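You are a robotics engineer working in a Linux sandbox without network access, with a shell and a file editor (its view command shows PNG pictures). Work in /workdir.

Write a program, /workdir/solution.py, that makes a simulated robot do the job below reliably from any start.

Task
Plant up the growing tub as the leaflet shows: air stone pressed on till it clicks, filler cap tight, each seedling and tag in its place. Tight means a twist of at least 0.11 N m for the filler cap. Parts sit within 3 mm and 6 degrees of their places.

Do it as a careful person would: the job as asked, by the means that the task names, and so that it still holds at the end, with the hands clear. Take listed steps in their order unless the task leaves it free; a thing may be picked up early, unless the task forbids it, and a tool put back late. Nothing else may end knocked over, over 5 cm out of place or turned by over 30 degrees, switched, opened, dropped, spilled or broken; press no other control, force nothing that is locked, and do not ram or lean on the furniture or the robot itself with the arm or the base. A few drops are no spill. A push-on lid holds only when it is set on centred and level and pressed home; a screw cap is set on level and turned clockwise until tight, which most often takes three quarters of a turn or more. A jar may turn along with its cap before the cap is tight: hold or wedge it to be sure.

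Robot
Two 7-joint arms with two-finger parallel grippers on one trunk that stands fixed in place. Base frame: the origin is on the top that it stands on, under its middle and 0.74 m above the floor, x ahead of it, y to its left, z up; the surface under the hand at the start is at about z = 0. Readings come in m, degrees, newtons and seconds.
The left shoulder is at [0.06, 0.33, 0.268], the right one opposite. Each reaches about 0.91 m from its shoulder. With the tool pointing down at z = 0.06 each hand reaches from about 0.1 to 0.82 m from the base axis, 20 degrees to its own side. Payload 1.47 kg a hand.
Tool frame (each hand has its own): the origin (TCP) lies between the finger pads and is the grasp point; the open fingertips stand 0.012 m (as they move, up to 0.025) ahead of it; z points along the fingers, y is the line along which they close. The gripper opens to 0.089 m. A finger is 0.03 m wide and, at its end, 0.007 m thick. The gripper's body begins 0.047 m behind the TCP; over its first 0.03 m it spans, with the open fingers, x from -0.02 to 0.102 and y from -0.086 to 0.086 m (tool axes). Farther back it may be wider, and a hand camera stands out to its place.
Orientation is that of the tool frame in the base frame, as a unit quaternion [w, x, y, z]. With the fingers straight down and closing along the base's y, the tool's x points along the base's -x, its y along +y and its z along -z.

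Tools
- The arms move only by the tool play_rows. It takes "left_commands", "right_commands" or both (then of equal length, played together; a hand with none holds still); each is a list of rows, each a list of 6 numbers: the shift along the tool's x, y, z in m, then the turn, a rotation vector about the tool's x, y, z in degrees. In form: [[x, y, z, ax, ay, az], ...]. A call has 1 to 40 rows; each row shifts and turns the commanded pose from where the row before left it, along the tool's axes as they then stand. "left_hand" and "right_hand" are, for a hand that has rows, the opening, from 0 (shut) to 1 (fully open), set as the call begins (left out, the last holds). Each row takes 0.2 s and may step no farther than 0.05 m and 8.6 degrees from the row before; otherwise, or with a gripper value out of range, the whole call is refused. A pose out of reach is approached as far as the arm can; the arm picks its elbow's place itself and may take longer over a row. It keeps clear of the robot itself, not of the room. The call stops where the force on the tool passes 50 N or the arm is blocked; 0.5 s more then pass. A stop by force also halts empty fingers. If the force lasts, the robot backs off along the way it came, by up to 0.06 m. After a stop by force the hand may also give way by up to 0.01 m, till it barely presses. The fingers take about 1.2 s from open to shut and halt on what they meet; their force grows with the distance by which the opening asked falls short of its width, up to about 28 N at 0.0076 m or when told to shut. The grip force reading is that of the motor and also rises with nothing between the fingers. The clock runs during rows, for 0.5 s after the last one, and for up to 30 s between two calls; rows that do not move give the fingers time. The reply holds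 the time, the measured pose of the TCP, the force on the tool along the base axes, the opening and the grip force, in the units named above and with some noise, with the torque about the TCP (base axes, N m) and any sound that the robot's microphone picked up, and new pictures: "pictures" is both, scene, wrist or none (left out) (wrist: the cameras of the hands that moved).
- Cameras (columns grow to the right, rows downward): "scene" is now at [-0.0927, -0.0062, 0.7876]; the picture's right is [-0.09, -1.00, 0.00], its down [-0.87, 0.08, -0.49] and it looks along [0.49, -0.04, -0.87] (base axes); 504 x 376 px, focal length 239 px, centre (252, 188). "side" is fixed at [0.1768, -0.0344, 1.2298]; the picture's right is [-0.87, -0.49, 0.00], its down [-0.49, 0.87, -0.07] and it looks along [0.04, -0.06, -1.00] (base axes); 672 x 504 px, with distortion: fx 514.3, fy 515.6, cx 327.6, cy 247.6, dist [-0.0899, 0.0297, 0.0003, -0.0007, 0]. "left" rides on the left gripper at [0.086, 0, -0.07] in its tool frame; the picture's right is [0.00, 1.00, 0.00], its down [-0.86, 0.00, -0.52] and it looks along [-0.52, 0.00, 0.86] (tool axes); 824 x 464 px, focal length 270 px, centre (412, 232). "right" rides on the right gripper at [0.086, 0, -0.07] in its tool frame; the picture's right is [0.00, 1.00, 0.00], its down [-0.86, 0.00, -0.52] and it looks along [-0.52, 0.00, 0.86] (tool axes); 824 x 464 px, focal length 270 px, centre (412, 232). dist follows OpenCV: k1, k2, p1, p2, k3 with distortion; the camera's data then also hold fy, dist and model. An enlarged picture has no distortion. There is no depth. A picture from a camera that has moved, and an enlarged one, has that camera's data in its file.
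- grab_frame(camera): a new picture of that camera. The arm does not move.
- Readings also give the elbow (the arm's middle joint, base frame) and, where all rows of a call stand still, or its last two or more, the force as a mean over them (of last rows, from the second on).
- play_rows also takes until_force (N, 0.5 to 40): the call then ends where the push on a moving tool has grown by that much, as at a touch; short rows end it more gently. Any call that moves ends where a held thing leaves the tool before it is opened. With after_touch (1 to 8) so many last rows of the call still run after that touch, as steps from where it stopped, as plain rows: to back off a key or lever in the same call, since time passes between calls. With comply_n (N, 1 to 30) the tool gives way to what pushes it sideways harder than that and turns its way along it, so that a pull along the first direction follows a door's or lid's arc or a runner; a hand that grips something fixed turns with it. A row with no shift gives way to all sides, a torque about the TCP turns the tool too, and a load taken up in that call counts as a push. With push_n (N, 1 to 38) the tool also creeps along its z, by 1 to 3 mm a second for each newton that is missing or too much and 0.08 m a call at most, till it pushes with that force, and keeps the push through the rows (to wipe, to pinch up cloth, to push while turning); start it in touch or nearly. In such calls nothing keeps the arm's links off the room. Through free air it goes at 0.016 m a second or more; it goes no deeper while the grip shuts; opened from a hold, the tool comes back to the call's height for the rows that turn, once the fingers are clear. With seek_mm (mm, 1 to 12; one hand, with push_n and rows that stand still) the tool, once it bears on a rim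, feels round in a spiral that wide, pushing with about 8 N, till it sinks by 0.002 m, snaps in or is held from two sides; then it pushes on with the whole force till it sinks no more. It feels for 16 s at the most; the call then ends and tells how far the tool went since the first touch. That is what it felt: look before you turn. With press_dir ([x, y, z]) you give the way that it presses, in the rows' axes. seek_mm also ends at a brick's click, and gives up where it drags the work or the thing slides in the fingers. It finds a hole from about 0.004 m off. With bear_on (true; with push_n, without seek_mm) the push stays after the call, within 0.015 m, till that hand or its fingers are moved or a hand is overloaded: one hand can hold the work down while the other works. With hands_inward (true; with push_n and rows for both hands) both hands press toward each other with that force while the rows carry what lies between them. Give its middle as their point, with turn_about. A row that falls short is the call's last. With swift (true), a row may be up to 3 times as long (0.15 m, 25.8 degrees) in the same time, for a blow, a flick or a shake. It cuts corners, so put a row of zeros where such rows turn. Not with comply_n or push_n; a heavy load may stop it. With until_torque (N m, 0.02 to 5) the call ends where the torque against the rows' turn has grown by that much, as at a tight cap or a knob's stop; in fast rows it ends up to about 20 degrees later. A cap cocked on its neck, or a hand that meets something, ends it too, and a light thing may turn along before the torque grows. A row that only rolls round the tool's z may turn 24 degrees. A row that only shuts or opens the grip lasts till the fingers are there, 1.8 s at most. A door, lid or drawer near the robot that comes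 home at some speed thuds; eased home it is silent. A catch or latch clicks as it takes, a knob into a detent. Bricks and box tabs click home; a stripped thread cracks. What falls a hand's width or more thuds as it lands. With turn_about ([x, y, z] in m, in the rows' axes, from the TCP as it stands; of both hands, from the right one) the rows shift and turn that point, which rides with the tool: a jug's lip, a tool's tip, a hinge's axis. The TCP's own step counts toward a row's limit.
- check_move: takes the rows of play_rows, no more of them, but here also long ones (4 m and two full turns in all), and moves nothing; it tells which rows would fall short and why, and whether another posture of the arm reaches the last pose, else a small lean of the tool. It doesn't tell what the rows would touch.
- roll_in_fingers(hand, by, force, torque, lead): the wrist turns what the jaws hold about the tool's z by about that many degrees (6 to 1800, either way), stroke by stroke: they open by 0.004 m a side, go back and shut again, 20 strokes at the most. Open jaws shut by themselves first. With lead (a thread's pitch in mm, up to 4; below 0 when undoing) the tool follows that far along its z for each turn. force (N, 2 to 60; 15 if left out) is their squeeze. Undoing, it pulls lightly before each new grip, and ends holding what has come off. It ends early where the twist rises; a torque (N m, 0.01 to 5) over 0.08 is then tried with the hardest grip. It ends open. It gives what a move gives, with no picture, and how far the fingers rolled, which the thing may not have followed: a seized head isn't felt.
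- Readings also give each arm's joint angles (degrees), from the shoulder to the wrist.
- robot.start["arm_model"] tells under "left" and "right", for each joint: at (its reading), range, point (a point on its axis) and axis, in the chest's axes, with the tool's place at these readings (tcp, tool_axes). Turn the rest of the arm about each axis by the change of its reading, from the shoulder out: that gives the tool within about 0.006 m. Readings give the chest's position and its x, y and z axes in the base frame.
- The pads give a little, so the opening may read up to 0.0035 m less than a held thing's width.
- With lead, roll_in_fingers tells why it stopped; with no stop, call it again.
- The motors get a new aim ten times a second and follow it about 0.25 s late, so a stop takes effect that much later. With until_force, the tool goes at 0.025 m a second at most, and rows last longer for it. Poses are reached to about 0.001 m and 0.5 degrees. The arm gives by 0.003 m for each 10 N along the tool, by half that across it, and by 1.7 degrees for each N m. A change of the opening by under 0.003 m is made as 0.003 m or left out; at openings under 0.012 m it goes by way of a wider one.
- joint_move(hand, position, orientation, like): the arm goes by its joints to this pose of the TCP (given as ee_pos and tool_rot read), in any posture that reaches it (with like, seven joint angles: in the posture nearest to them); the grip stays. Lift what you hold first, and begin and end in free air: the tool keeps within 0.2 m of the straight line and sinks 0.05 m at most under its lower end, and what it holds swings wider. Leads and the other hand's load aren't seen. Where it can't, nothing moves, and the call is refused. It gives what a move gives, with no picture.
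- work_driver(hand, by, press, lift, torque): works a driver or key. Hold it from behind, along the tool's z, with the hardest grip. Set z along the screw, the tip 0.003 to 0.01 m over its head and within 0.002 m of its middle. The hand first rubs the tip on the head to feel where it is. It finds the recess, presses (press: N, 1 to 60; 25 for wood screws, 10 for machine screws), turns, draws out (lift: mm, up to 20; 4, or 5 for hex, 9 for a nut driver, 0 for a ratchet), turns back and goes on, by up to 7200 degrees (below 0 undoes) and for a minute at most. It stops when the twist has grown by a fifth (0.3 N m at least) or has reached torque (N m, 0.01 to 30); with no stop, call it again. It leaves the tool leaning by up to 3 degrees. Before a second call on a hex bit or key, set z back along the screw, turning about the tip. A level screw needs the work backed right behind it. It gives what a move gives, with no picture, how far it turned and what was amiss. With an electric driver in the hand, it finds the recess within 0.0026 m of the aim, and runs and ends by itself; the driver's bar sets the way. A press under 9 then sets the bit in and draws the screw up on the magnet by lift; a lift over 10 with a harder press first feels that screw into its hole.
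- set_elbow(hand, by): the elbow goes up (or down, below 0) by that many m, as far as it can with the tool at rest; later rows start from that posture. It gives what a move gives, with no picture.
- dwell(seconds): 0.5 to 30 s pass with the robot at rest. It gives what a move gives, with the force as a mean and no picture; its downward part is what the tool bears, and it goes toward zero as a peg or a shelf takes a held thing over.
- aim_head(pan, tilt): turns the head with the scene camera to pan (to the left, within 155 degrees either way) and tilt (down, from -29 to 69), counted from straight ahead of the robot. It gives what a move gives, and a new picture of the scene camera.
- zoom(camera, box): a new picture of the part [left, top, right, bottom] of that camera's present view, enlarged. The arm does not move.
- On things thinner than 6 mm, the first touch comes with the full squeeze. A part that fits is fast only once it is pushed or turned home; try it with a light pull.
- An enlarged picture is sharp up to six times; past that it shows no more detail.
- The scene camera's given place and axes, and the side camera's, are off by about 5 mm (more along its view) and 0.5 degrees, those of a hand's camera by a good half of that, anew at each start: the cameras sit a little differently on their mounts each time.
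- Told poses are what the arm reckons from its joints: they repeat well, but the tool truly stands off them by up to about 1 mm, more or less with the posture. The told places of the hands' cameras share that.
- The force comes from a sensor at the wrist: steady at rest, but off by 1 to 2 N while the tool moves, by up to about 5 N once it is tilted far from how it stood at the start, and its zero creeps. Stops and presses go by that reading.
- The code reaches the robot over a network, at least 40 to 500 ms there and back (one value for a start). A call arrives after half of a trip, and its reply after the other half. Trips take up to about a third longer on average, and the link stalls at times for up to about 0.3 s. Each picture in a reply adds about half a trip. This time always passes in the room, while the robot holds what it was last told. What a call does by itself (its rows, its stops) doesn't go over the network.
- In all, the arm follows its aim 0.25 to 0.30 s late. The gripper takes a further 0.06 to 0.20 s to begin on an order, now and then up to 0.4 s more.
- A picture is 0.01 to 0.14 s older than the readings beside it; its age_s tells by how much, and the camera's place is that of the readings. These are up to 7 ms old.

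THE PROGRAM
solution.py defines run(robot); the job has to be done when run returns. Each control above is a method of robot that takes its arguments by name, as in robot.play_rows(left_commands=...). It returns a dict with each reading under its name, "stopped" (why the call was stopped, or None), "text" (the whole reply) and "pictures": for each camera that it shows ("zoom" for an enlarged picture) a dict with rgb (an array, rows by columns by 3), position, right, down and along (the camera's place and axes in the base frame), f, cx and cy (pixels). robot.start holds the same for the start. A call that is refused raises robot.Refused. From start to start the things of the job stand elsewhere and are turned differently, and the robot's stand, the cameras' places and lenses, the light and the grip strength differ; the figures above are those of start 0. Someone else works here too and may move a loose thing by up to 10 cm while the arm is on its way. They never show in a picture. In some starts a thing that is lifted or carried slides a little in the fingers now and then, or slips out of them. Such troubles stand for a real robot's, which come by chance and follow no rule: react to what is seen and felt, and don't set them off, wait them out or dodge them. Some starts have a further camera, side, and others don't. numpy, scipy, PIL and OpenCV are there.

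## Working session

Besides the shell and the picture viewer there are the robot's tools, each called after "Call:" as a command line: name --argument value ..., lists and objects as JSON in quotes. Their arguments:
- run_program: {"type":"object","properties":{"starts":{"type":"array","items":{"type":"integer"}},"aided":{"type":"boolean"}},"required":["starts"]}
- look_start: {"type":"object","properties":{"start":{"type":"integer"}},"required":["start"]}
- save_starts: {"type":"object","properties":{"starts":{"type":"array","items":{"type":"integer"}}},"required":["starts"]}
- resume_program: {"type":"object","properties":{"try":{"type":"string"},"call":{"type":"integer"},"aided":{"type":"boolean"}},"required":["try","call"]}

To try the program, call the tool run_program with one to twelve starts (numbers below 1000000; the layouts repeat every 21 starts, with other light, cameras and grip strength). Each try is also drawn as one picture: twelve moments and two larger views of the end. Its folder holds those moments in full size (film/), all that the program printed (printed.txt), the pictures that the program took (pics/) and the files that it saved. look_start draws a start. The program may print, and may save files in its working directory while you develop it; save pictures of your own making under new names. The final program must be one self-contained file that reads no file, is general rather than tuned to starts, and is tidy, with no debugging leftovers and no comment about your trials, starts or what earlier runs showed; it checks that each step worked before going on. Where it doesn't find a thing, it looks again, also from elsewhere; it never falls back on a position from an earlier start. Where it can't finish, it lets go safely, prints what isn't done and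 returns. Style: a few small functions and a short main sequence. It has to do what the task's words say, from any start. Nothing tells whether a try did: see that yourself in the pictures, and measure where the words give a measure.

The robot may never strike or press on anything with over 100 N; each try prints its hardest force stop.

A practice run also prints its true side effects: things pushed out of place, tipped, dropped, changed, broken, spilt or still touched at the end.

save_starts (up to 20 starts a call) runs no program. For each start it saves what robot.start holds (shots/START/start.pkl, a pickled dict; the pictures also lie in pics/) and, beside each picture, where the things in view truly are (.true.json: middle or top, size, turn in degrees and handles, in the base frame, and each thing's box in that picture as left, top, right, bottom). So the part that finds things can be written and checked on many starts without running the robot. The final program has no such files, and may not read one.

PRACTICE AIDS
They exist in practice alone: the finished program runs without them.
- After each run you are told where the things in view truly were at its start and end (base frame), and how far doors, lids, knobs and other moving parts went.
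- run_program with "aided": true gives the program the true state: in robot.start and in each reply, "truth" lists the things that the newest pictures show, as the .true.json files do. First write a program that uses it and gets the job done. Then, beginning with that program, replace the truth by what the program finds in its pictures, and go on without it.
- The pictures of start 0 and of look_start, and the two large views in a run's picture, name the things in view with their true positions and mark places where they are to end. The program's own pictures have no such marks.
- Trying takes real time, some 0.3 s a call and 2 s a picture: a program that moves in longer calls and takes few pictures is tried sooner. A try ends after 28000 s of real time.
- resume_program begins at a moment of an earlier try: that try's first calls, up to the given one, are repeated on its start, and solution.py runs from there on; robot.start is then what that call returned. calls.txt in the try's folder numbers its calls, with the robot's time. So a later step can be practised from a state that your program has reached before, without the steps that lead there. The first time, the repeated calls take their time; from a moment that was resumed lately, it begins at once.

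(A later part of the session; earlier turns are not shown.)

Call:
run_program --starts '[74,75,76,77,78,79,80,81,82,83,84,85]' --aided true

```text
start 74: the program ran to its end; ended at 1542 s after 701 calls; force stops 0; side effects: none; picture: runs/040_start74/film.png
truly, at the start (base frame, m): growing tub middle [0.289, -0.289, 0.043], turned -88.0 degrees; tub lid middle [0.43, 0.082, 0.02], turned -153.0 degrees; net pot middle [0.263, -0.561, 0.018], turned 103.0 degrees; green basil seedling middle [0.309, -0.49, 0.039], turned -52.0 degrees; control tag middle [0.428, -0.674, 0.046], turned -96.0 degrees; net pot middle [0.523, -0.646, 0.018], turned 141.0 degrees; green basil seedling middle [0.293, -0.762, 0.039], turned 82.0 degrees; experiment tag middle [0.438, -0.578, 0.046], turned -96.0 degrees; net pot middle [0.095, -0.534, 0.018], turned -78.0 degrees; purple basil seedling middle [0.347, -0.583, 0.039], turned -118.0 degrees; control tag middle [0.433, -0.626, 0.046], turned -96.0 degrees; net pot middle [0.529, -0.735, 0.018], turned 17.0 degrees; purple basil seedling middle [0.449, -0.22, 0.039], turned 136.0 degrees; experiment tag middle [0.424, -0.721, 0.046], turned -96.0 degrees; air stone middle [0.171, -0.081, 0.015], turned -177.0 degrees; filler cap middle [0.169, 0.007, 0.009], turned -34.0 degrees
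truly, at the end (base frame, m): growing tub middle [0.288, -0.29, 0.043], turned -90.0 degrees; tub lid middle [0.28, -0.289, 0.095], turned 90.0 degrees; net pot middle [0.324, -0.355, 0.081], turned 178.0 degrees; green basil seedling middle [0.239, -0.355, 0.105], turned 143.0 degrees; control tag middle [0.238, -0.166, 0.123], turned 90.0 degrees; net pot middle [0.324, -0.222, 0.081], turned -168.0 degrees; green basil seedling middle [0.237, -0.223, 0.105], turned 172.0 degrees; experiment tag middle [0.324, -0.41, 0.123], turned -90.0 degrees; net pot middle [0.238, -0.355, 0.081], turned 10.0 degrees; purple basil seedling middle [0.324, -0.223, 0.105], turned -60.0 degrees; control tag middle [0.321, -0.167, 0.123], turned 90.0 degrees; net pot middle [0.238, -0.222, 0.081], turned 84.0 degrees; purple basil seedling middle [0.324, -0.355, 0.105], turned 90.0 degrees; experiment tag middle [0.238, -0.411, 0.123], turned -90.0 degrees; air stone middle [0.28, -0.29, 0.033], turned 87.0 degrees; filler cap middle [0.28, -0.289, 0.109], turned -76.0 degrees
calls 702 t None real 1420

start 75: the program ran to its end; ended at 986 s after 468 calls; force stops 0; side effects: none; picture: runs/040_start75/film.png
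truly, at the start (base frame, m): growing tub middle [0.278, -0.286, 0.043], turned 85.0 degrees; tub lid middle [0.479, 0.06, 0.02], turned 155.0 degrees; net pot middle [0.422, -0.49, 0.018], turned 28.0 degrees; green basil seedling middle [0.461, -0.41, 0.039], turned 61.0 degrees; control tag middle [0.416, -0.68, 0.046], turned -82.0 degrees; net pot middle [0.274, -0.508, 0.018], turned -11.0 degrees; green basil seedling middle [0.161, -0.675, 0.039], turned -160.0 degrees; experiment tag middle [0.403, -0.585, 0.046], turned -82.0 degrees; net pot middle [0.15, -0.493, 0.018], turned 95.0 degrees; purple basil seedling middle [0.325, -0.691, 0.039], turned 145.0 degrees; control tag middle [0.41, -0.633, 0.046], turned -82.0 degrees; net pot middle [0.544, -0.706, 0.018], turned 38.0 degrees; purple basil seedling middle [0.437, -0.241, 0.039], turned -172.0 degrees; experiment tag middle [0.423, -0.728, 0.046], turned -82.0 degrees; air stone middle [0.201, -0.089, 0.015], turned 20.0 degrees; filler cap middle [0.103, 0.017, 0.009], turned -92.0 degrees
truly, at the end (base frame, m): growing tub middle [0.279, -0.283, 0.043], turned 73.0 degrees; tub lid middle [0.288, -0.285, 0.095], turned 73.0 degrees; net pot middle [0.35, -0.234, 0.081], turned 37.0 degrees; green basil seedling middle [0.349, -0.235, 0.105], turned -148.0 degrees; control tag middle [0.291, -0.413, 0.123], turned -107.0 degrees; net pot middle [0.267, -0.208, 0.081], turned 49.0 degrees; green basil seedling middle [0.311, -0.361, 0.105], turned -83.0 degrees; experiment tag middle [0.281, -0.155, 0.123], turned 73.0 degrees; net pot middle [0.227, -0.334, 0.081], turned 160.0 degrees; purple basil seedling middle [0.227, -0.336, 0.105], turned -167.0 degrees; control tag middle [0.212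, -0.389, 0.123], turned -107.0 degrees; net pot middle [0.311, -0.36, 0.081], turned 62.0 degrees; purple basil seedling middle [0.266, -0.208, 0.105], turned -123.0 degrees; experiment tag middle [0.363, -0.18, 0.123], turned 73.0 degrees; air stone middle [0.287, -0.285, 0.033], turned -65.0 degrees; filler cap middle [0.288, -0.285, 0.109], turned -108.0 degrees
calls 469 t None real 886

start 76: the program ran to its end; ended at 1620 s after 752 calls; force stops 0; side effects: none; picture: runs/040_start76/film.png
truly, at the start (base frame, m): growing tub middle [0.308, -0.01, 0.043], turned -90.0 degrees; tub lid middle [0.345, 0.363, 0.02], turned -4.0 degrees; net pot middle [0.148, -0.109, 0.018], turned 145.0 degrees; green basil seedling middle [0.375, -0.295, 0.039], turned -10.0 degrees; control tag middle [0.528, -0.386, 0.046], turned -91.0 degrees; net pot middle [0.182, -0.248, 0.018], turned -167.0 degrees; green basil seedling middle [0.179, -0.468, 0.039], turned 80.0 degrees; experiment tag middle [0.53, -0.29, 0.046], turned -91.0 degrees; net pot middle [0.375, -0.475, 0.018], turned -72.0 degrees; purple basil seedling middle [0.25, -0.422, 0.039], turned -159.0 degrees; control tag middle [0.529, -0.338, 0.046], turned -91.0 degrees; net pot middle [0.282, -0.232, 0.018], turned -94.0 degrees; purple basil seedling middle [0.3, -0.329, 0.039], turned -133.0 degrees; experiment tag middle [0.527, -0.434, 0.046], turned -91.0 degrees; air stone middle [0.229, 0.219, 0.015], turned 76.0 degrees; filler cap middle [0.344, 0.218, 0.009], turned 23.0 degrees
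truly, at the end (base frame, m): growing tub middle [0.307, -0.011, 0.043], turned -102.0 degrees; tub lid middle [0.298, -0.01, 0.095], turned -102.0 degrees; net pot middle [0.242, -0.064, 0.081], turned -18.0 degrees; green basil seedling middle [0.242, -0.066, 0.105], turned 34.0 degrees; control tag middle [0.281, 0.12, 0.123], turned 78.0 degrees; net pot middle [0.272, 0.063, 0.081], turned 110.0 degrees; green basil seedling middle [0.272, 0.065, 0.105], turned -174.0 degrees; experiment tag middle [0.312, -0.137, 0.123], turned 78.0 degrees; net pot middle [0.355, 0.046, 0.081], turned -37.0 degrees; purple basil seedling middle [0.354, 0.044, 0.105], turned 36.0 degrees; control tag middle [0.366, 0.1, 0.123], turned 78.0 degrees; net pot middle [0.327, -0.084, 0.081], turned -98.0 degrees; purple basil seedling middle [0.327, -0.083, 0.105], turned -86.0 degrees; experiment tag middle [0.228, -0.118, 0.123], turned 78.0 degrees; air stone middle [0.299, -0.009, 0.033], turned -109.0 degrees; filler cap middle [0.298, -0.01, 0.109], turned 9.0 degrees
calls 739 t None real 1484

start 77: the program ran to its end; ended at 1277 s after 567 calls; force stops 0; side effects: none; picture: runs/040_start77/film.png
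truly, at the start (base frame, m): growing tub middle [0.346, -0.177, 0.043], turned -80.0 degrees; tub lid middle [0.333, 0.22, 0.02], turned -10.0 degrees; net pot middle [0.557, -0.568, 0.018], turned 102.0 degrees; green basil seedling middle [0.281, -0.376, 0.039], turned -164.0 degrees; control tag middle [0.465, -0.577, 0.046], turned -90.0 degrees; net pot middle [0.056, -0.579, 0.018], turned 66.0 degrees; green basil seedling middle [0.173, -0.46, 0.039], turned 70.0 degrees; experiment tag middle [0.465, -0.481, 0.046], turned -90.0 degrees; net pot middle [0.308, -0.648, 0.018], turned -28.0 degrees; purple basil seedling middle [0.371, -0.492, 0.039], turned 78.0 degrees; control tag middle [0.465, -0.529, 0.046], turned -90.0 degrees; net pot middle [0.194, -0.684, 0.018], turned 154.0 degrees; purple basil seedling middle [0.185, -0.281, 0.039], turned -90.0 degrees; experiment tag middle [0.466, -0.625, 0.046], turned -90.0 degrees; air stone middle [0.401, 0.036, 0.015], turned -23.0 degrees; filler cap middle [0.149, -0.181, 0.009], turned -59.0 degrees
truly, at the end (base frame, m): growing tub middle [0.345, -0.177, 0.043], turned -86.0 degrees; tub lid middle [0.338, -0.177, 0.095], turned -86.0 degrees; net pot middle [0.386, -0.24, 0.081], turned 141.0 degrees; green basil seedling middle [0.299, -0.247, 0.105], turned 169.0 degrees; control tag middle [0.285, -0.058, 0.123], turned 94.0 degrees; net pot middle [0.377, -0.109, 0.081], turned -171.0 degrees; green basil seedling middle [0.291, -0.114, 0.105], turned 161.0 degrees; experiment tag middle [0.386, -0.296, 0.123], turned 94.0 degrees; net pot middle [0.3, -0.247, 0.081], turned 48.0 degrees; purple basil seedling middle [0.385, -0.24, 0.105], turned 124.0 degrees; control tag middle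 [0.371, -0.052, 0.123], turned 94.0 degrees; net pot middle [0.291, -0.114, 0.081], turned -133.0 degrees; purple basil seedling middle [0.377, -0.109, 0.105], turned 128.0 degrees; experiment tag middle [0.3, -0.302, 0.123], turned 94.0 degrees; air stone middle [0.337, -0.178, 0.033], turned -146.0 degrees; filler cap middle [0.338, -0.177, 0.109], turned -79.0 degrees
calls 568 t None real 1156

start 78: the program ran to its end; ended at 1236 s after 540 calls; force stops 0; side effects: none; picture: runs/040_start78/film.png
truly, at the start (base frame, m): growing tub middle [0.288, -0.039, 0.043], turned -70.0 degrees; tub lid middle [0.401, 0.395, 0.02], turned 175.0 degrees; net pot middle [0.221, -0.425, 0.018], turned -104.0 degrees; green basil seedling middle [0.034, -0.191, 0.039], turned 109.0 degrees; control tag middle [0.473, -0.362, 0.046], turned -79.0 degrees; net pot middle [0.313, -0.347, 0.018], turned 4.0 degrees; green basil seedling middle [0.245, -0.336, 0.039], turned -37.0 degrees; experiment tag middle [0.455, -0.268, 0.046], turned -79.0 degrees; net pot middle [0.089, -0.488, 0.018], turned -76.0 degrees; purple basil seedling middle [0.582, -0.352, 0.039], turned -136.0 degrees; control tag middle [0.464, -0.315, 0.046], turned -79.0 degrees; net pot middle [0.347, -0.475, 0.018], turned 8.0 degrees; purple basil seedling middle [0.306, -0.264, 0.039], turned -29.0 degrees; experiment tag middle [0.482, -0.409, 0.046], turned -79.0 degrees; air stone middle [0.204, 0.234, 0.015], turned 77.0 degrees; filler cap middle [0.358, 0.229, 0.009], turned -87.0 degrees
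truly, at the end (base frame, m): growing tub middle [0.288, -0.04, 0.043], turned -72.0 degrees; tub lid middle [0.281, -0.043, 0.095], turned 108.0 degrees; net pot middle [0.261, -0.118, 0.081], turned -23.0 degrees; green basil seedling middle [0.22, 0.006, 0.105], turned 22.0 degrees; control tag middle [0.2, 0.06, 0.123], turned -72.0 degrees; net pot middle [0.343, -0.092, 0.081], turned 49.0 degrees; green basil seedling middle [0.262, -0.119, 0.105], turned 10.0 degrees; experiment tag middle [0.358, -0.146, 0.123], turned 108.0 degrees; net pot middle [0.22, 0.007, 0.081], turned 64.0 degrees; purple basil seedling middle [0.302, 0.034, 0.105], turned -72.0 degrees; control tag middle [0.282, 0.087, 0.123], turned 108.0 degrees; net pot middle [0.302, 0.034, 0.081], turned 75.0 degrees; purple basil seedling middle [0.343, -0.092, 0.105], turned -12.0 degrees; experiment tag middle [0.276, -0.173, 0.123], turned 108.0 degrees; air stone middle [0.28, -0.042, 0.033], turned 54.0 degrees; filler cap middle [0.281, -0.043, 0.109], turned -96.0 degrees
calls 541 t None real 1155

start 79: the program ran to its end; ended at 1208 s after 516 calls; force stops 0; side effects: none; picture: runs/040_start79/film.png
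truly, at the start (base frame, m): growing tub middle [0.206, 0.039, 0.043], turned 89.0 degrees; tub lid middle [0.455, 0.367, 0.02], turned 12.0 degrees; net pot middle [0.169, -0.412, 0.018], turned 131.0 degrees; green basil seedling middle [0.437, 0.062, 0.039], turned -138.0 degrees; control tag middle [0.37, -0.39, 0.046], turned -64.0 degrees; net pot middle [0.192, -0.263, 0.018], turned 8.0 degrees; green basil seedling middle [0.464, -0.261, 0.039], turned 42.0 degrees; experiment tag middle [0.328, -0.304, 0.046], turned -64.0 degrees; net pot middle [0.484, -0.349, 0.018], turned -38.0 degrees; purple basil seedling middle [0.403, -0.099, 0.039], turned 140.0 degrees; control tag middle [0.349, -0.347, 0.046], turned -64.0 degrees; net pot middle [0.292, -0.207, 0.018], turned -49.0 degrees; purple basil seedling middle [0.243, -0.325, 0.039], turned 92.0 degrees; experiment tag middle [0.391, -0.433, 0.046], turned -64.0 degrees; air stone middle [0.417, 0.12, 0.015], turned -75.0 degrees; filler cap middle [0.208, 0.241, 0.009], turned -44.0 degrees
truly, at the end (base frame, m): growing tub middle [0.209, 0.04, 0.043], turned 83.0 degrees; tub lid middle [0.216, 0.038, 0.095], turned -97.0 degrees; net pot middle [0.166, -0.022, 0.081], turned 149.0 degrees; green basil seedling middle [0.268, 0.097, 0.105], turned -157.0 degrees; control tag middle [0.242, -0.087, 0.123], turned 83.0 degrees; net pot middle [0.268, 0.099, 0.081], turned 70.0 degrees; green basil seedling middle [0.251, -0.033, 0.105], turned 99.0 degrees; experiment tag middle [0.19, 0.165, 0.123], turned 83.0 degrees; net pot middle [0.251, -0.032, 0.081], turned -9.0 degrees; purple basil seedling middle [0.182, 0.111, 0.105], turned 127.0 degrees; control tag middle [0.159, -0.078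, 0.123], turned 83.0 degrees; net pot middle [0.182, 0.109, 0.081], turned -20.0 degrees; purple basil seedling middle [0.165, -0.024, 0.105], turned -164.0 degrees; experiment tag middle [0.277, 0.154, 0.123], turned 83.0 degrees; air stone middle [0.216, 0.039, 0.033], turned 138.0 degrees; filler cap middle [0.216, 0.038, 0.109], turned -49.0 degrees
calls 517 t None real 1065

start 80: the program ran to its end; ended at 1235 s after 581 calls; force stops 0; side effects: none; picture: runs/040_start80/film.png
truly, at the start (base frame, m): growing tub middle [0.238, 0.083, 0.043], turned 82.0 degrees; tub lid middle [0.476, 0.506, 0.02], turned 169.0 degrees; net pot middle [0.29, -0.347, 0.018], turned -112.0 degrees; green basil seedling middle [0.452, -0.391, 0.039], turned -53.0 degrees; control tag middle [0.461, -0.213, 0.046], turned -95.0 degrees; net pot middle [0.256, -0.154, 0.018], turned -170.0 degrees; green basil seedling middle [0.61, -0.137, 0.039], turned -121.0 degrees; experiment tag middle [0.469, -0.117, 0.046], turned -95.0 degrees; net pot middle [0.644, -0.231, 0.018], turned -167.0 degrees; purple basil seedling middle [0.251, -0.233, 0.039], turned -117.0 degrees; control tag middle [0.465, -0.165, 0.046], turned -95.0 degrees; net pot middle [0.115, -0.198, 0.018], turned 72.0 degrees; purple basil seedling middle [0.166, -0.292, 0.039], turned -66.0 degrees; experiment tag middle [0.457, -0.26, 0.046], turned -95.0 degrees; air stone middle [0.419, 0.064, 0.015], turned 102.0 degrees; filler cap middle [0.294, 0.283, 0.009], turned 113.0 degrees
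truly, at the end (base frame, m): growing tub middle [0.238, 0.084, 0.043], turned 81.0 degrees; tub lid middle [0.247, 0.083, 0.095], turned 81.0 degrees; net pot middle [0.194, 0.025, 0.081], turned -81.0 degrees; green basil seedling middle [0.28, 0.013, 0.105], turned 32.0 degrees; control tag middle [0.268, -0.043, 0.123], turned -99.0 degrees; net pot middle [0.215, 0.155, 0.081], turned -154.0 degrees; green basil seedling middle [0.298, 0.141, 0.105], turned 4.0 degrees; experiment tag middle [0.221, 0.21, 0.123], turned -99.0 degrees; net pot middle [0.279, 0.011, 0.081], turned -159.0 degrees; purple basil seedling middle [0.216, 0.154, 0.105], turned -138.0 degrees; control tag middle [0.183, -0.031, 0.123], turned -99.0 degrees; net pot middle [0.3, 0.141, 0.081], turned 133.0 degrees; purple basil seedling middle [0.194, 0.026, 0.105], turned -167.0 degrees; experiment tag middle [0.306, 0.198, 0.123], turned -99.0 degrees; air stone middle [0.246, 0.082, 0.033], turned 106.0 degrees; filler cap middle [0.247, 0.083, 0.109], turned 11.0 degrees
calls 582 t None real 1126

start 81: the program ran to its end; ended at 1119 s after 538 calls; force stops 0; side effects: none; picture: runs/040_start81/film.png
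truly, at the start (base frame, m): growing tub middle [0.317, 0.083, 0.043], turned -90.0 degrees; tub lid middle [0.347, 0.461, 0.02], turned 4.0 degrees; net pot middle [0.549, -0.204, 0.018], turned 38.0 degrees; green basil seedling middle [0.137, -0.033, 0.039], turned 158.0 degrees; control tag middle [0.446, -0.308, 0.046], turned -86.0 degrees; net pot middle [0.337, -0.142, 0.018], turned -176.0 degrees; green basil seedling middle [0.245, -0.401, 0.039], turned -72.0 degrees; experiment tag middle [0.438, -0.213, 0.046], turned -86.0 degrees; net pot middle [0.087, -0.156, 0.018], turned -49.0 degrees; purple basil seedling middle [0.469, -0.069, 0.039], turned 46.0 degrees; control tag middle [0.442, -0.26, 0.046], turned -86.0 degrees; net pot middle [0.176, -0.182, 0.018], turned 26.0 degrees; purple basil seedling middle [0.633, -0.167, 0.039], turned -21.0 degrees; experiment tag middle [0.449, -0.356, 0.046], turned -86.0 degrees; air stone middle [0.465, 0.25, 0.015], turned 77.0 degrees; filler cap middle [0.186, 0.302, 0.009], turned -75.0 degrees
truly, at the end (base frame, m): growing tub middle [0.317, 0.082, 0.043], turned -100.0 degrees; tub lid middle [0.309, 0.083, 0.095], turned -100.0 degrees; net pot middle [0.363, 0.141, 0.081], turned 96.0 degrees; green basil seedling middle [0.255, 0.024, 0.105], turned 149.0 degrees; control tag middle [0.289, 0.21, 0.123], turned 80.0 degrees; net pot middle [0.341, 0.009, 0.081], turned -162.0 degrees; green basil seedling middle [0.279, 0.156, 0.105], turned -10.0 degrees; experiment tag middle [0.331, -0.044, 0.123], turned -100.0 degrees; net pot middle [0.278, 0.156, 0.081], turned -134.0 degrees; purple basil seedling middle [0.34, 0.01, 0.105], turned 158.0 degrees; control tag middle [0.371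, 0.196, 0.123], turned -100.0 degrees; net pot middle [0.255, 0.025, 0.081], turned 27.0 degrees; purple basil seedling middle [0.363, 0.141, 0.105], turned 102.0 degrees; experiment tag middle [0.245, -0.029, 0.123], turned 80.0 degrees; air stone middle [0.309, 0.083, 0.033], turned -49.0 degrees; filler cap middle [0.309, 0.083, 0.109], turned -89.0 degrees
calls 539 t None real 999

start 82: the program ran to its end; ended at 1203 s after 551 calls; force stops 0; side effects: none; picture: runs/040_start82/film.png
truly, at the start (base frame, m): growing tub middle [0.308, -0.31, 0.043], turned -90.0 degrees; tub lid middle [0.503, 0.06, 0.02], turned -12.0 degrees; net pot middle [0.455, -0.267, 0.018], turned 128.0 degrees; green basil seedling middle [0.602, -0.604, 0.039], turned -17.0 degrees; control tag middle [0.348, -0.64, 0.046], turned -115.0 degrees; net pot middle [0.132, -0.449, 0.018], turned 175.0 degrees; green basil seedling middle [0.305, -0.769, 0.039], turned 114.0 degrees; experiment tag middle [0.388, -0.553, 0.046], turned -115.0 degrees; net pot middle [0.1, -0.536, 0.018], turned 169.0 degrees; purple basil seedling middle [0.093, -0.652, 0.039], turned -108.0 degrees; control tag middle [0.368, -0.596, 0.046], turned -115.0 degrees; net pot middle [0.229, -0.64, 0.018], turned 22.0 degrees; purple basil seedling middle [0.575, -0.785, 0.039], turned 48.0 degrees; experiment tag middle [0.327, -0.683, 0.046], turned -115.0 degrees; air stone middle [0.152, -0.205, 0.015], turned 72.0 degrees; filler cap middle [0.188, 0.071, 0.009], turned 166.0 degrees
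truly, at the end (base frame, m): growing tub middle [0.309, -0.309, 0.043], turned -94.0 degrees; tub lid middle [0.3, -0.308, 0.095], turned -94.0 degrees; net pot middle [0.339, -0.377, 0.081], turned 69.0 degrees; green basil seedling middle [0.262, -0.239, 0.105], turned 42.0 degrees; control tag middle [0.265, -0.182, 0.123], turned 86.0 degrees; net pot middle [0.254, -0.37, 0.081], turned -67.0 degrees; green basil seedling middle [0.253, -0.37, 0.105], turned 154.0 degrees; experiment tag middle [0.335, -0.433, 0.123], turned -94.0 degrees; net pot middle [0.347, -0.244, 0.081], turned 30.0 degrees; purple basil seedling middle [0.339, -0.375, 0.105], turned -21.0 degrees; control tag middle [0.349, -0.188, 0.123], turned 86.0 degrees; net pot middle [0.262, -0.238, 0.081], turned 101.0 degrees; purple basil seedling middle [0.347, -0.245, 0.105], turned 115.0 degrees; experiment tag middle [0.247, -0.427, 0.123], turned -94.0 degrees; air stone middle [0.301, -0.309, 0.033], turned 71.0 degrees; filler cap middle [0.3, -0.308, 0.109], turned 102.0 degrees
calls 548 t None real 1119

start 83: the program ran to its end; ended at 1150 s after 520 calls; force stops 0; side effects: none; picture: runs/040_start83/film.png
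truly, at the start (base frame, m): growing tub middle [0.294, 0.115, 0.043], turned 3.0 degrees; tub lid middle [0.451, 0.509, 0.02], turned 74.0 degrees; net pot middle [0.38, -0.276, 0.018], turned -1.0 degrees; green basil seedling middle [0.224, -0.144, 0.039], turned 160.0 degrees; control tag middle [0.468, -0.262, 0.046], turned -86.0 degrees; net pot middle [0.308, -0.364, 0.018], turned -145.0 degrees; green basil seedling middle [0.125, -0.241, 0.039], turned -131.0 degrees; experiment tag middle [0.462, -0.166, 0.046], turned -86.0 degrees; net pot middle [0.07, -0.088, 0.018], turned 164.0 degrees; purple basil seedling middle [0.267, -0.265, 0.039], turned 100.0 degrees; control tag middle [0.465, -0.214, 0.046], turned -86.0 degrees; net pot middle [0.635, -0.225, 0.018], turned -19.0 degrees; purple basil seedling middle [0.268, -0.059, 0.039], turned -138.0 degrees; experiment tag middle [0.472, -0.31, 0.046], turned -86.0 degrees; air stone middle [0.406, 0.304, 0.015], turned 43.0 degrees; filler cap middle [0.186, 0.43, 0.009], turned -23.0 degrees
truly, at the end (base frame, m): growing tub middle [0.298, 0.115, 0.043], turned -11.0 degrees; tub lid middle [0.297, 0.108, 0.095], turned -10.0 degrees; net pot middle [0.355, 0.054, 0.081], turned 39.0 degrees; green basil seedling middle [0.355, 0.054, 0.105], turned -165.0 degrees; control tag middle [0.17, 0.088, 0.123], turned 170.0 degrees; net pot middle [0.242, 0.162, 0.081], turned 151.0 degrees; green basil seedling middle [0.226, 0.077, 0.105], turned -137.0 degrees; experiment tag middle [0.426, 0.13, 0.123], turned -10.0 degrees; net pot middle [0.371, 0.138, 0.081], turned -171.0 degrees; purple basil seedling middle [0.242, 0.164, 0.105], turned 95.0 degrees; control tag middle [0.185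, 0.174, 0.123], turned 170.0 degrees; net pot middle [0.225, 0.077, 0.081], turned 30.0 degrees; purple basil seedling middle [0.37, 0.138, 0.105], turned -103.0 degrees; experiment tag middle [0.41, 0.044, 0.123], turned -10.0 degrees; air stone middle [0.297, 0.108, 0.033], turned -43.0 degrees; filler cap middle [0.297, 0.108, 0.109], turned -127.0 degrees
calls 521 t None real 1038

start 84: the program ran to its end; ended at 1453 s after 613 calls; force stops 0; side effects: none; picture: runs/040_start84/film.png
truly, at the start (base frame, m): growing tub middle [0.328, -0.049, 0.043], turned -99.0 degrees; tub lid middle [0.361, 0.358, 0.02], turned -96.0 degrees; net pot middle [0.138, -0.503, 0.018], turned -137.0 degrees; green basil seedling middle [0.132, -0.205, 0.039], turned -134.0 degrees; control tag middle [0.458, -0.385, 0.046], turned -88.0 degrees; net pot middle [0.322, -0.328, 0.018], turned -133.0 degrees; green basil seedling middle [0.314, -0.457, 0.039], turned 106.0 degrees; experiment tag middle [0.454, -0.289, 0.046], turned -88.0 degrees; net pot middle [0.406, -0.521, 0.018], turned -78.0 degrees; purple basil seedling middle [0.527, -0.29, 0.039], turned 132.0 degrees; control tag middle [0.456, -0.337, 0.046], turned -88.0 degrees; net pot middle [0.584, -0.404, 0.018], turned 109.0 degrees; purple basil seedling middle [0.217, -0.289, 0.039], turned -162.0 degrees; experiment tag middle [0.46, -0.433, 0.046], turned -88.0 degrees; air stone middle [0.124, 0.02, 0.015], turned 170.0 degrees; filler cap middle [0.213, 0.353, 0.009], turned -175.0 degrees
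truly, at the end (base frame, m): growing tub middle [0.328, -0.049, 0.043], turned -105.0 degrees; tub lid middle [0.32, -0.046, 0.095], turned -105.0 degrees; net pot middle [0.263, -0.1, 0.081], turned -107.0 degrees; green basil seedling middle [0.262, -0.1, 0.105], turned -60.0 degrees; control tag middle [0.308, 0.084, 0.123], turned 75.0 degrees; net pot middle [0.346, -0.121, 0.081], turned -112.0 degrees; green basil seedling middle [0.296, 0.028, 0.105], turned -165.0 degrees; experiment tag middle [0.329, -0.174, 0.123], turned -105.0 degrees; net pot middle [0.297, 0.029, 0.081], turned -29.0 degrees; purple basil seedling middle [0.378, 0.005, 0.105], turned -90.0 degrees; control tag middle [0.394, 0.061, 0.123], turned 75.0 degrees; net pot middle [0.379, 0.005, 0.081], turned 130.0 degrees; purple basil seedling middle [0.345, -0.121, 0.105], turned -177.0 degrees; experiment tag middle [0.248, -0.153, 0.123], turned 75.0 degrees; air stone middle [0.321, -0.047, 0.033], turned 85.0 degrees; filler cap middle [0.32, -0.046, 0.109], turned 109.0 degrees
calls 614 t None real 1295

start 85: the program ran to its end; ended at 1503 s after 620 calls; force stops 0; side effects: none; picture: runs/040_start85/film.png
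truly, at the start (base frame, m): growing tub middle [0.336, -0.268, 0.043], turned 68.0 degrees; tub lid middle [0.471, 0.109, 0.02], turned -62.0 degrees; net pot middle [0.359, -0.498, 0.018], turned -101.0 degrees; green basil seedling middle [0.293, -0.707, 0.039], turned -35.0 degrees; control tag middle [0.455, -0.674, 0.046], turned -90.0 degrees; net pot middle [0.098, -0.44, 0.018], turned 131.0 degrees; green basil seedling middle [0.185, -0.608, 0.039], turned -156.0 degrees; experiment tag middle [0.455, -0.578, 0.046], turned -90.0 degrees; net pot middle [0.323, -0.622, 0.018], turned 157.0 degrees; purple basil seedling middle [0.103, -0.713, 0.039], turned -120.0 degrees; control tag middle [0.455, -0.626, 0.046], turned -90.0 degrees; net pot middle [0.206, -0.792, 0.018], turned 145.0 degrees; purple basil seedling middle [0.624, -0.613, 0.039], turned -85.0 degrees; experiment tag middle [0.455, -0.722, 0.046], turned -90.0 degrees; air stone middle [0.271, 0.11, 0.015], turned -100.0 degrees; filler cap middle [0.095, 0.033, 0.009], turned 100.0 degrees
truly, at the end (base frame, m): growing tub middle [0.336, -0.268, 0.043], turned 65.0 degrees; tub lid middle [0.344, -0.271, 0.095], turned -115.0 degrees; net pot middle [0.333, -0.192, 0.081], turned 42.0 degrees; green basil seedling middle [0.356, -0.349, 0.105], turned 15.0 degrees; control tag middle [0.329, -0.399, 0.123], turned 65.0 degrees; net pot middle [0.411, -0.23, 0.081], turned -16.0 degrees; green basil seedling middle [0.411, -0.229, 0.105], turned -77.0 degrees; experiment tag middle [0.354, -0.142, 0.123], turned 65.0 degrees; net pot middle [0.278, -0.313, 0.081], turned -142.0 degrees; purple basil seedling middle [0.276, -0.312, 0.105], turned -27.0 degrees; control tag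 middle [0.253, -0.363, 0.123], turned 65.0 degrees; net pot middle [0.356, -0.349, 0.081], turned 67.0 degrees; purple basil seedling middle [0.331, -0.192, 0.105], turned -143.0 degrees; experiment tag middle [0.434, -0.178, 0.123], turned 65.0 degrees; air stone middle [0.344, -0.271, 0.033], turned -130.0 degrees; filler cap middle [0.344, -0.271, 0.109], turned 74.0 degrees
calls 621 t None real 1302
```

```bash
cd /workdir; python3 tmp/fin.py 040 2>&1 | cut -c1-220; for d in runs/040*; do echo == $d; grep "SETBACK\|REFUSED\|SHOVE\|identify\|Traceback\|Stopped\|out of reach" $d/notes.txt | cut -c1-150; done; tail -n 2 tmp/f0.out tmp/f1.out
```

```text
start74 cap 0.0 | pot 1.0 1.0 1.4 1.4 | seedling 1.0 2.0 1.0 0.0 | tag 1.4 1.0 2.0t5 1.4
start75 cap 0.0 | pot 1.4 1.7 1.6 1.5 | seedling 1.2 0.7 0.8 1.3 | tag 2.7t5 0.8 2.0t4 1.7t5
start76 cap 0.0 | pot 2.4 1.3 1.6 0.8 | seedling 2.8 1.6 0.4 0.8 | tag 1.8t4 0.7 3.5t5 3.0t5
start77 cap 0.0 | pot 0.5 1.1 1.2 0.5 | seedling 0.5 1.1 1.4 0.5 | tag 1.6t5 1.4t5 3.6t5 3.4t5
start78 cap 0.0 | pot 0.9 1.2 1.1 0.6 | seedling 0.9 1.5 1.1 0.6 | tag 1.6t5 1.9t5 2.3t5 2.4t5
start79 cap 0.0 | pot 0.7 1.5 0.8 0.8 | seedling 2.3 1.8 1.8 0.4 | tag 1.9 3.5t5 0.6 2.2t3
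start80 cap 0.0 | pot 0.2 0.5 0.5 0.2 | seedling 2.1 1.5 1.9 1.5 | tag 2.7t5 2.5t5 2.8t5 2.6t5
start81 cap 0.0 | pot 0.5 0.5 0.5 1.9 | seedling 1.0 0.5 1.5 0.5 | tag 1.3 1.6t3 0.8t2 1.0
start82 cap 0.0 | pot 1.2 1.3 1.7 0.7 | seedling 0.3 0.5 1.0 2.0 | tag 1.4t2 2.7t5 1.6t5 0.7
start83 cap 0.0 | pot 0.5 2.5 0.5 1.8 | seedling 1.5 3.3 0.5 1.0 | tag 1.3 2.6t5 0.6 1.6t5
start84 cap 0.0 | pot 1.5 1.7 2.1 1.6 | seedling 1.0 1.7 1.5 0.6 | tag 2.3t5 0.9 1.1 1.4t5
start85 cap 0.0 | pot 1.0 0.7 0.9 0.9 | seedling 2.2 0.4 1.3 0.9 | tag 2.6t5 0.8 0.6 2.5t5
== runs/040_start74
SETBACK something slipped out of the right hand
[444] identify white tag d=[  -0.3   -6.3 -189.3] 30.8/90.0 ERR=[-0.1  0.   0.1] tilt 90 yaw 0.5 0.87 6 
SETBACK something slipped out of the right hand
[506] identify white tag d=[ -4.5   8.2 -69.7] 0.1/90.0 ERR=[0.3 0.1 0.1] tilt 90 yaw 0.6 0.89 6 
[553] identify white tag d=[ 1.5  0.1 -0.5] -2.8/1.1 ERR=[ 0.6 -0.1 -0.5] tilt 1 yaw -2.6 0.8 6 tag holder
[598] identify white tag d=[-1.  -0.1  0.1] -177.9/3.5 ERR=[-0.8  0.3 -0. ] tilt 5 yaw 2.4 0.89 6 lid
SETBACK something slipped out of the right hand
[653] identify white tag d=[ -0.    0.6 -29.7] -0.0/5.0 ERR=[1.1 0.3 0.5] tilt 6 yaw 0.8 0.91 6 tag holder
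[699] identify white tag d=[2.4 1.  0.2] 0.2/1.8 ERR=[-0.5 -0.2  0.2] tilt 0 yaw 0.2 0.86 6 lid
== runs/040_start75
== runs/040_start76
   REFUSED joint_move it found no way there; nothing moved [22.12685837595062, -48.836782384299696, -25.191270196807864, 155.03120754998264, 17.209014
   REFUSED joint_move it found no way there; nothing moved [19.98426055436472, -50.60741185329867, 33.74303570723593, 150.06083495640675, -2.347518874
SETBACK the net pot finds nothing to rest on
[280] identify net pot d=[ 0.4  0.6 -0.5] 7.6/0.0 ERR=[ 0.4 -0.8  0. ] tilt 0 1.0 6 
   REFUSED joint_move it found no way there; nothing moved [22.12685837595062, -48.836782384299696, -25.191270196807864, 155.03120754998264, 17.209014
   REFUSED joint_move it found no way there; nothing moved [24.851601312808818, -46.76445729500326, -20.05189891701119, 157.32258956263456, 15.9644483
   REFUSED joint_move it found no way there; nothing moved [32.67312501721592, -45.493354928852185, -35.570448716278435, 158.49292462426376, -0.529961
   REFUSED joint_move it found no way there; nothing moved [22.12685837595062, -48.836782384299696, -25.191270196807864, 155.03120754998264, 17.209014
SETBACK the right arm finds no way there
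[345] identify net pot d=[ 0.7 -2.4 -0.1] -4.4/0.0 ERR=[0.5 0.2 0. ] tilt 0 1.0 6 
   REFUSED joint_move it found no way there; nothing moved [23.14089888795459, -43.79403026286807, -15.793154567432977, 150.15063963463666, 12.1251950
   REFUSED joint_move it found no way there; nothing moved [13.70022852671972, -47.16217299369088, -19.079625103859776, 166.01879245281037, 21.1995396
   REFUSED joint_move it found no way there; nothing moved [33.41290205997826, -39.877741490126866, -4.86100441808032, 157.4559631548692, 25.075904359
   REFUSED joint_move it found no way there; nothing moved [23.14089888795459, -43.79403026286807, -15.793154567432977, 150.15063963463666, 12.1251950
SETBACK the right arm finds no way there
[411] identify net pot d=[ 0.8  0.3 -1.4] -10.6/0.0 ERR=[0.9 0.2 0. ] tilt 0 0.98 6 
   REFUSED joint_move it found no way there; nothing moved [77.9902389094697, -36.97465182599678, -13.740739686302192, 145.19040818283148, 10.77876356
   REFUSED joint_move it found no way there; nothing moved [71.15443330442962, -27.356964309490778, -14.078024920183, 131.84735055160226, -1.742894214
   REFUSED joint_move it found no way there; nothing moved [77.9902389094697, -36.97465182599678, -13.740739686302192, 145.19040818283148, 10.77876356
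   REFUSED joint_move it found no way there; nothing moved [94.81364614088716, -31.904932781511157, -7.962775410627397, 142.57235559915406, -5.5178364
SETBACK the right arm finds no way there
[498] identify net pot d=[ 0.5 -0.5 -0.5] -16.1/0.0 ERR=[ 0.3 -0.5  0. ] tilt 0 0.98 6 
== runs/040_start77
SETBACK something slipped out of the left hand
[171] identify lid d=[   0.    -6.7 -167.5] 179.5/0.0 ERR=[-0.1  0.  -0. ] tilt 0 yaw -0.4 0.98 6 
== runs/040_start78
SETBACK there is no free way for the right arm
[274] identify net pot d=[-0.4 -3.3 -0. ] -7.4/0.0 ERR=[-0.   1.2  0. ] tilt 0 0.96 6 
== runs/040_start79
== runs/040_start80
SETBACK the lid is not where it was
[331] identify net pot d=[ 0.1  0.5 -0.8] 0.6/0.0 ERR=[-0.6  0.6  0. ] tilt 0 0.97 6 
== runs/040_start81
SETBACK the filler cap is not where it was
[205] identify filler cap d=[ 77.4 -38.9   0. ] -75.0/0.0 ERR=[-0.1  0.2  0. ] tilt 0 1.0 6 
== runs/040_start82
   REFUSED joint_move it found no way there; nothing moved [69.86246904120192, -64.28016943961772, 47.2580207923694, 163.00640079088924, -12.851354101
   REFUSED joint_move it found no way there; nothing moved [69.86246904120192, -64.28016943961772, 47.2580207923694, 163.00640079088924, -12.851354101
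   REFUSED joint_move it found no way there; nothing moved [69.86246904120192, -64.28016943961772, 47.2580207923694, 163.00640079088924, -12.851354101
   REFUSED joint_move it found no way there; nothing moved [69.86246904120192, -64.28016943961772, 47.2580207923694, 163.00640079088924, -12.851354101
SETBACK the right arm finds no way there
[112] identify air stone d=[-1.9  2.7  0. ] 5.2/0.0 ERR=[-1.1  0.4  0. ] tilt 0 0.99 6 
[402] identify green seedling d=[0. 0. 0.] -135.0/0.0 ERR=[-1.  0.  0.] tilt 0 0.82 6 lid
== runs/040_start83
== runs/040_start84
SETBACK the filler cap is not where it was
[186] identify filler cap d=[-21.6 -94.1  -0. ] 5.4/0.0 ERR=[0.5 0.5 0. ] tilt 0 1.0 6 
== runs/040_start85
[416] identify orange tag d=[ 0.  -0.8  0.4] -179.4/4.7 ERR=[-0.4  0.1  0.3] tilt 5 yaw 1.0 0.9 6 lid
SETBACK the white tag does not go into its place
[573] identify white tag d=[ 149.3 -164.7   79.2] -91.1/0.0 ERR=[ 151. -166.   88.] tilt 2 yaw 89.0 0 0 
[594] identify white tag d=[-2.7  0.1 -8.8] -1.0/0.0 ERR=[-1.  -1.2  0. ] tilt 2 yaw -0.8 0.82 6 tag holder
==> tmp/f0.out <==
156 76 84 15
158 76 40 10

==> tmp/f1.out <==
289 76 82 21
290 76 80 21
```

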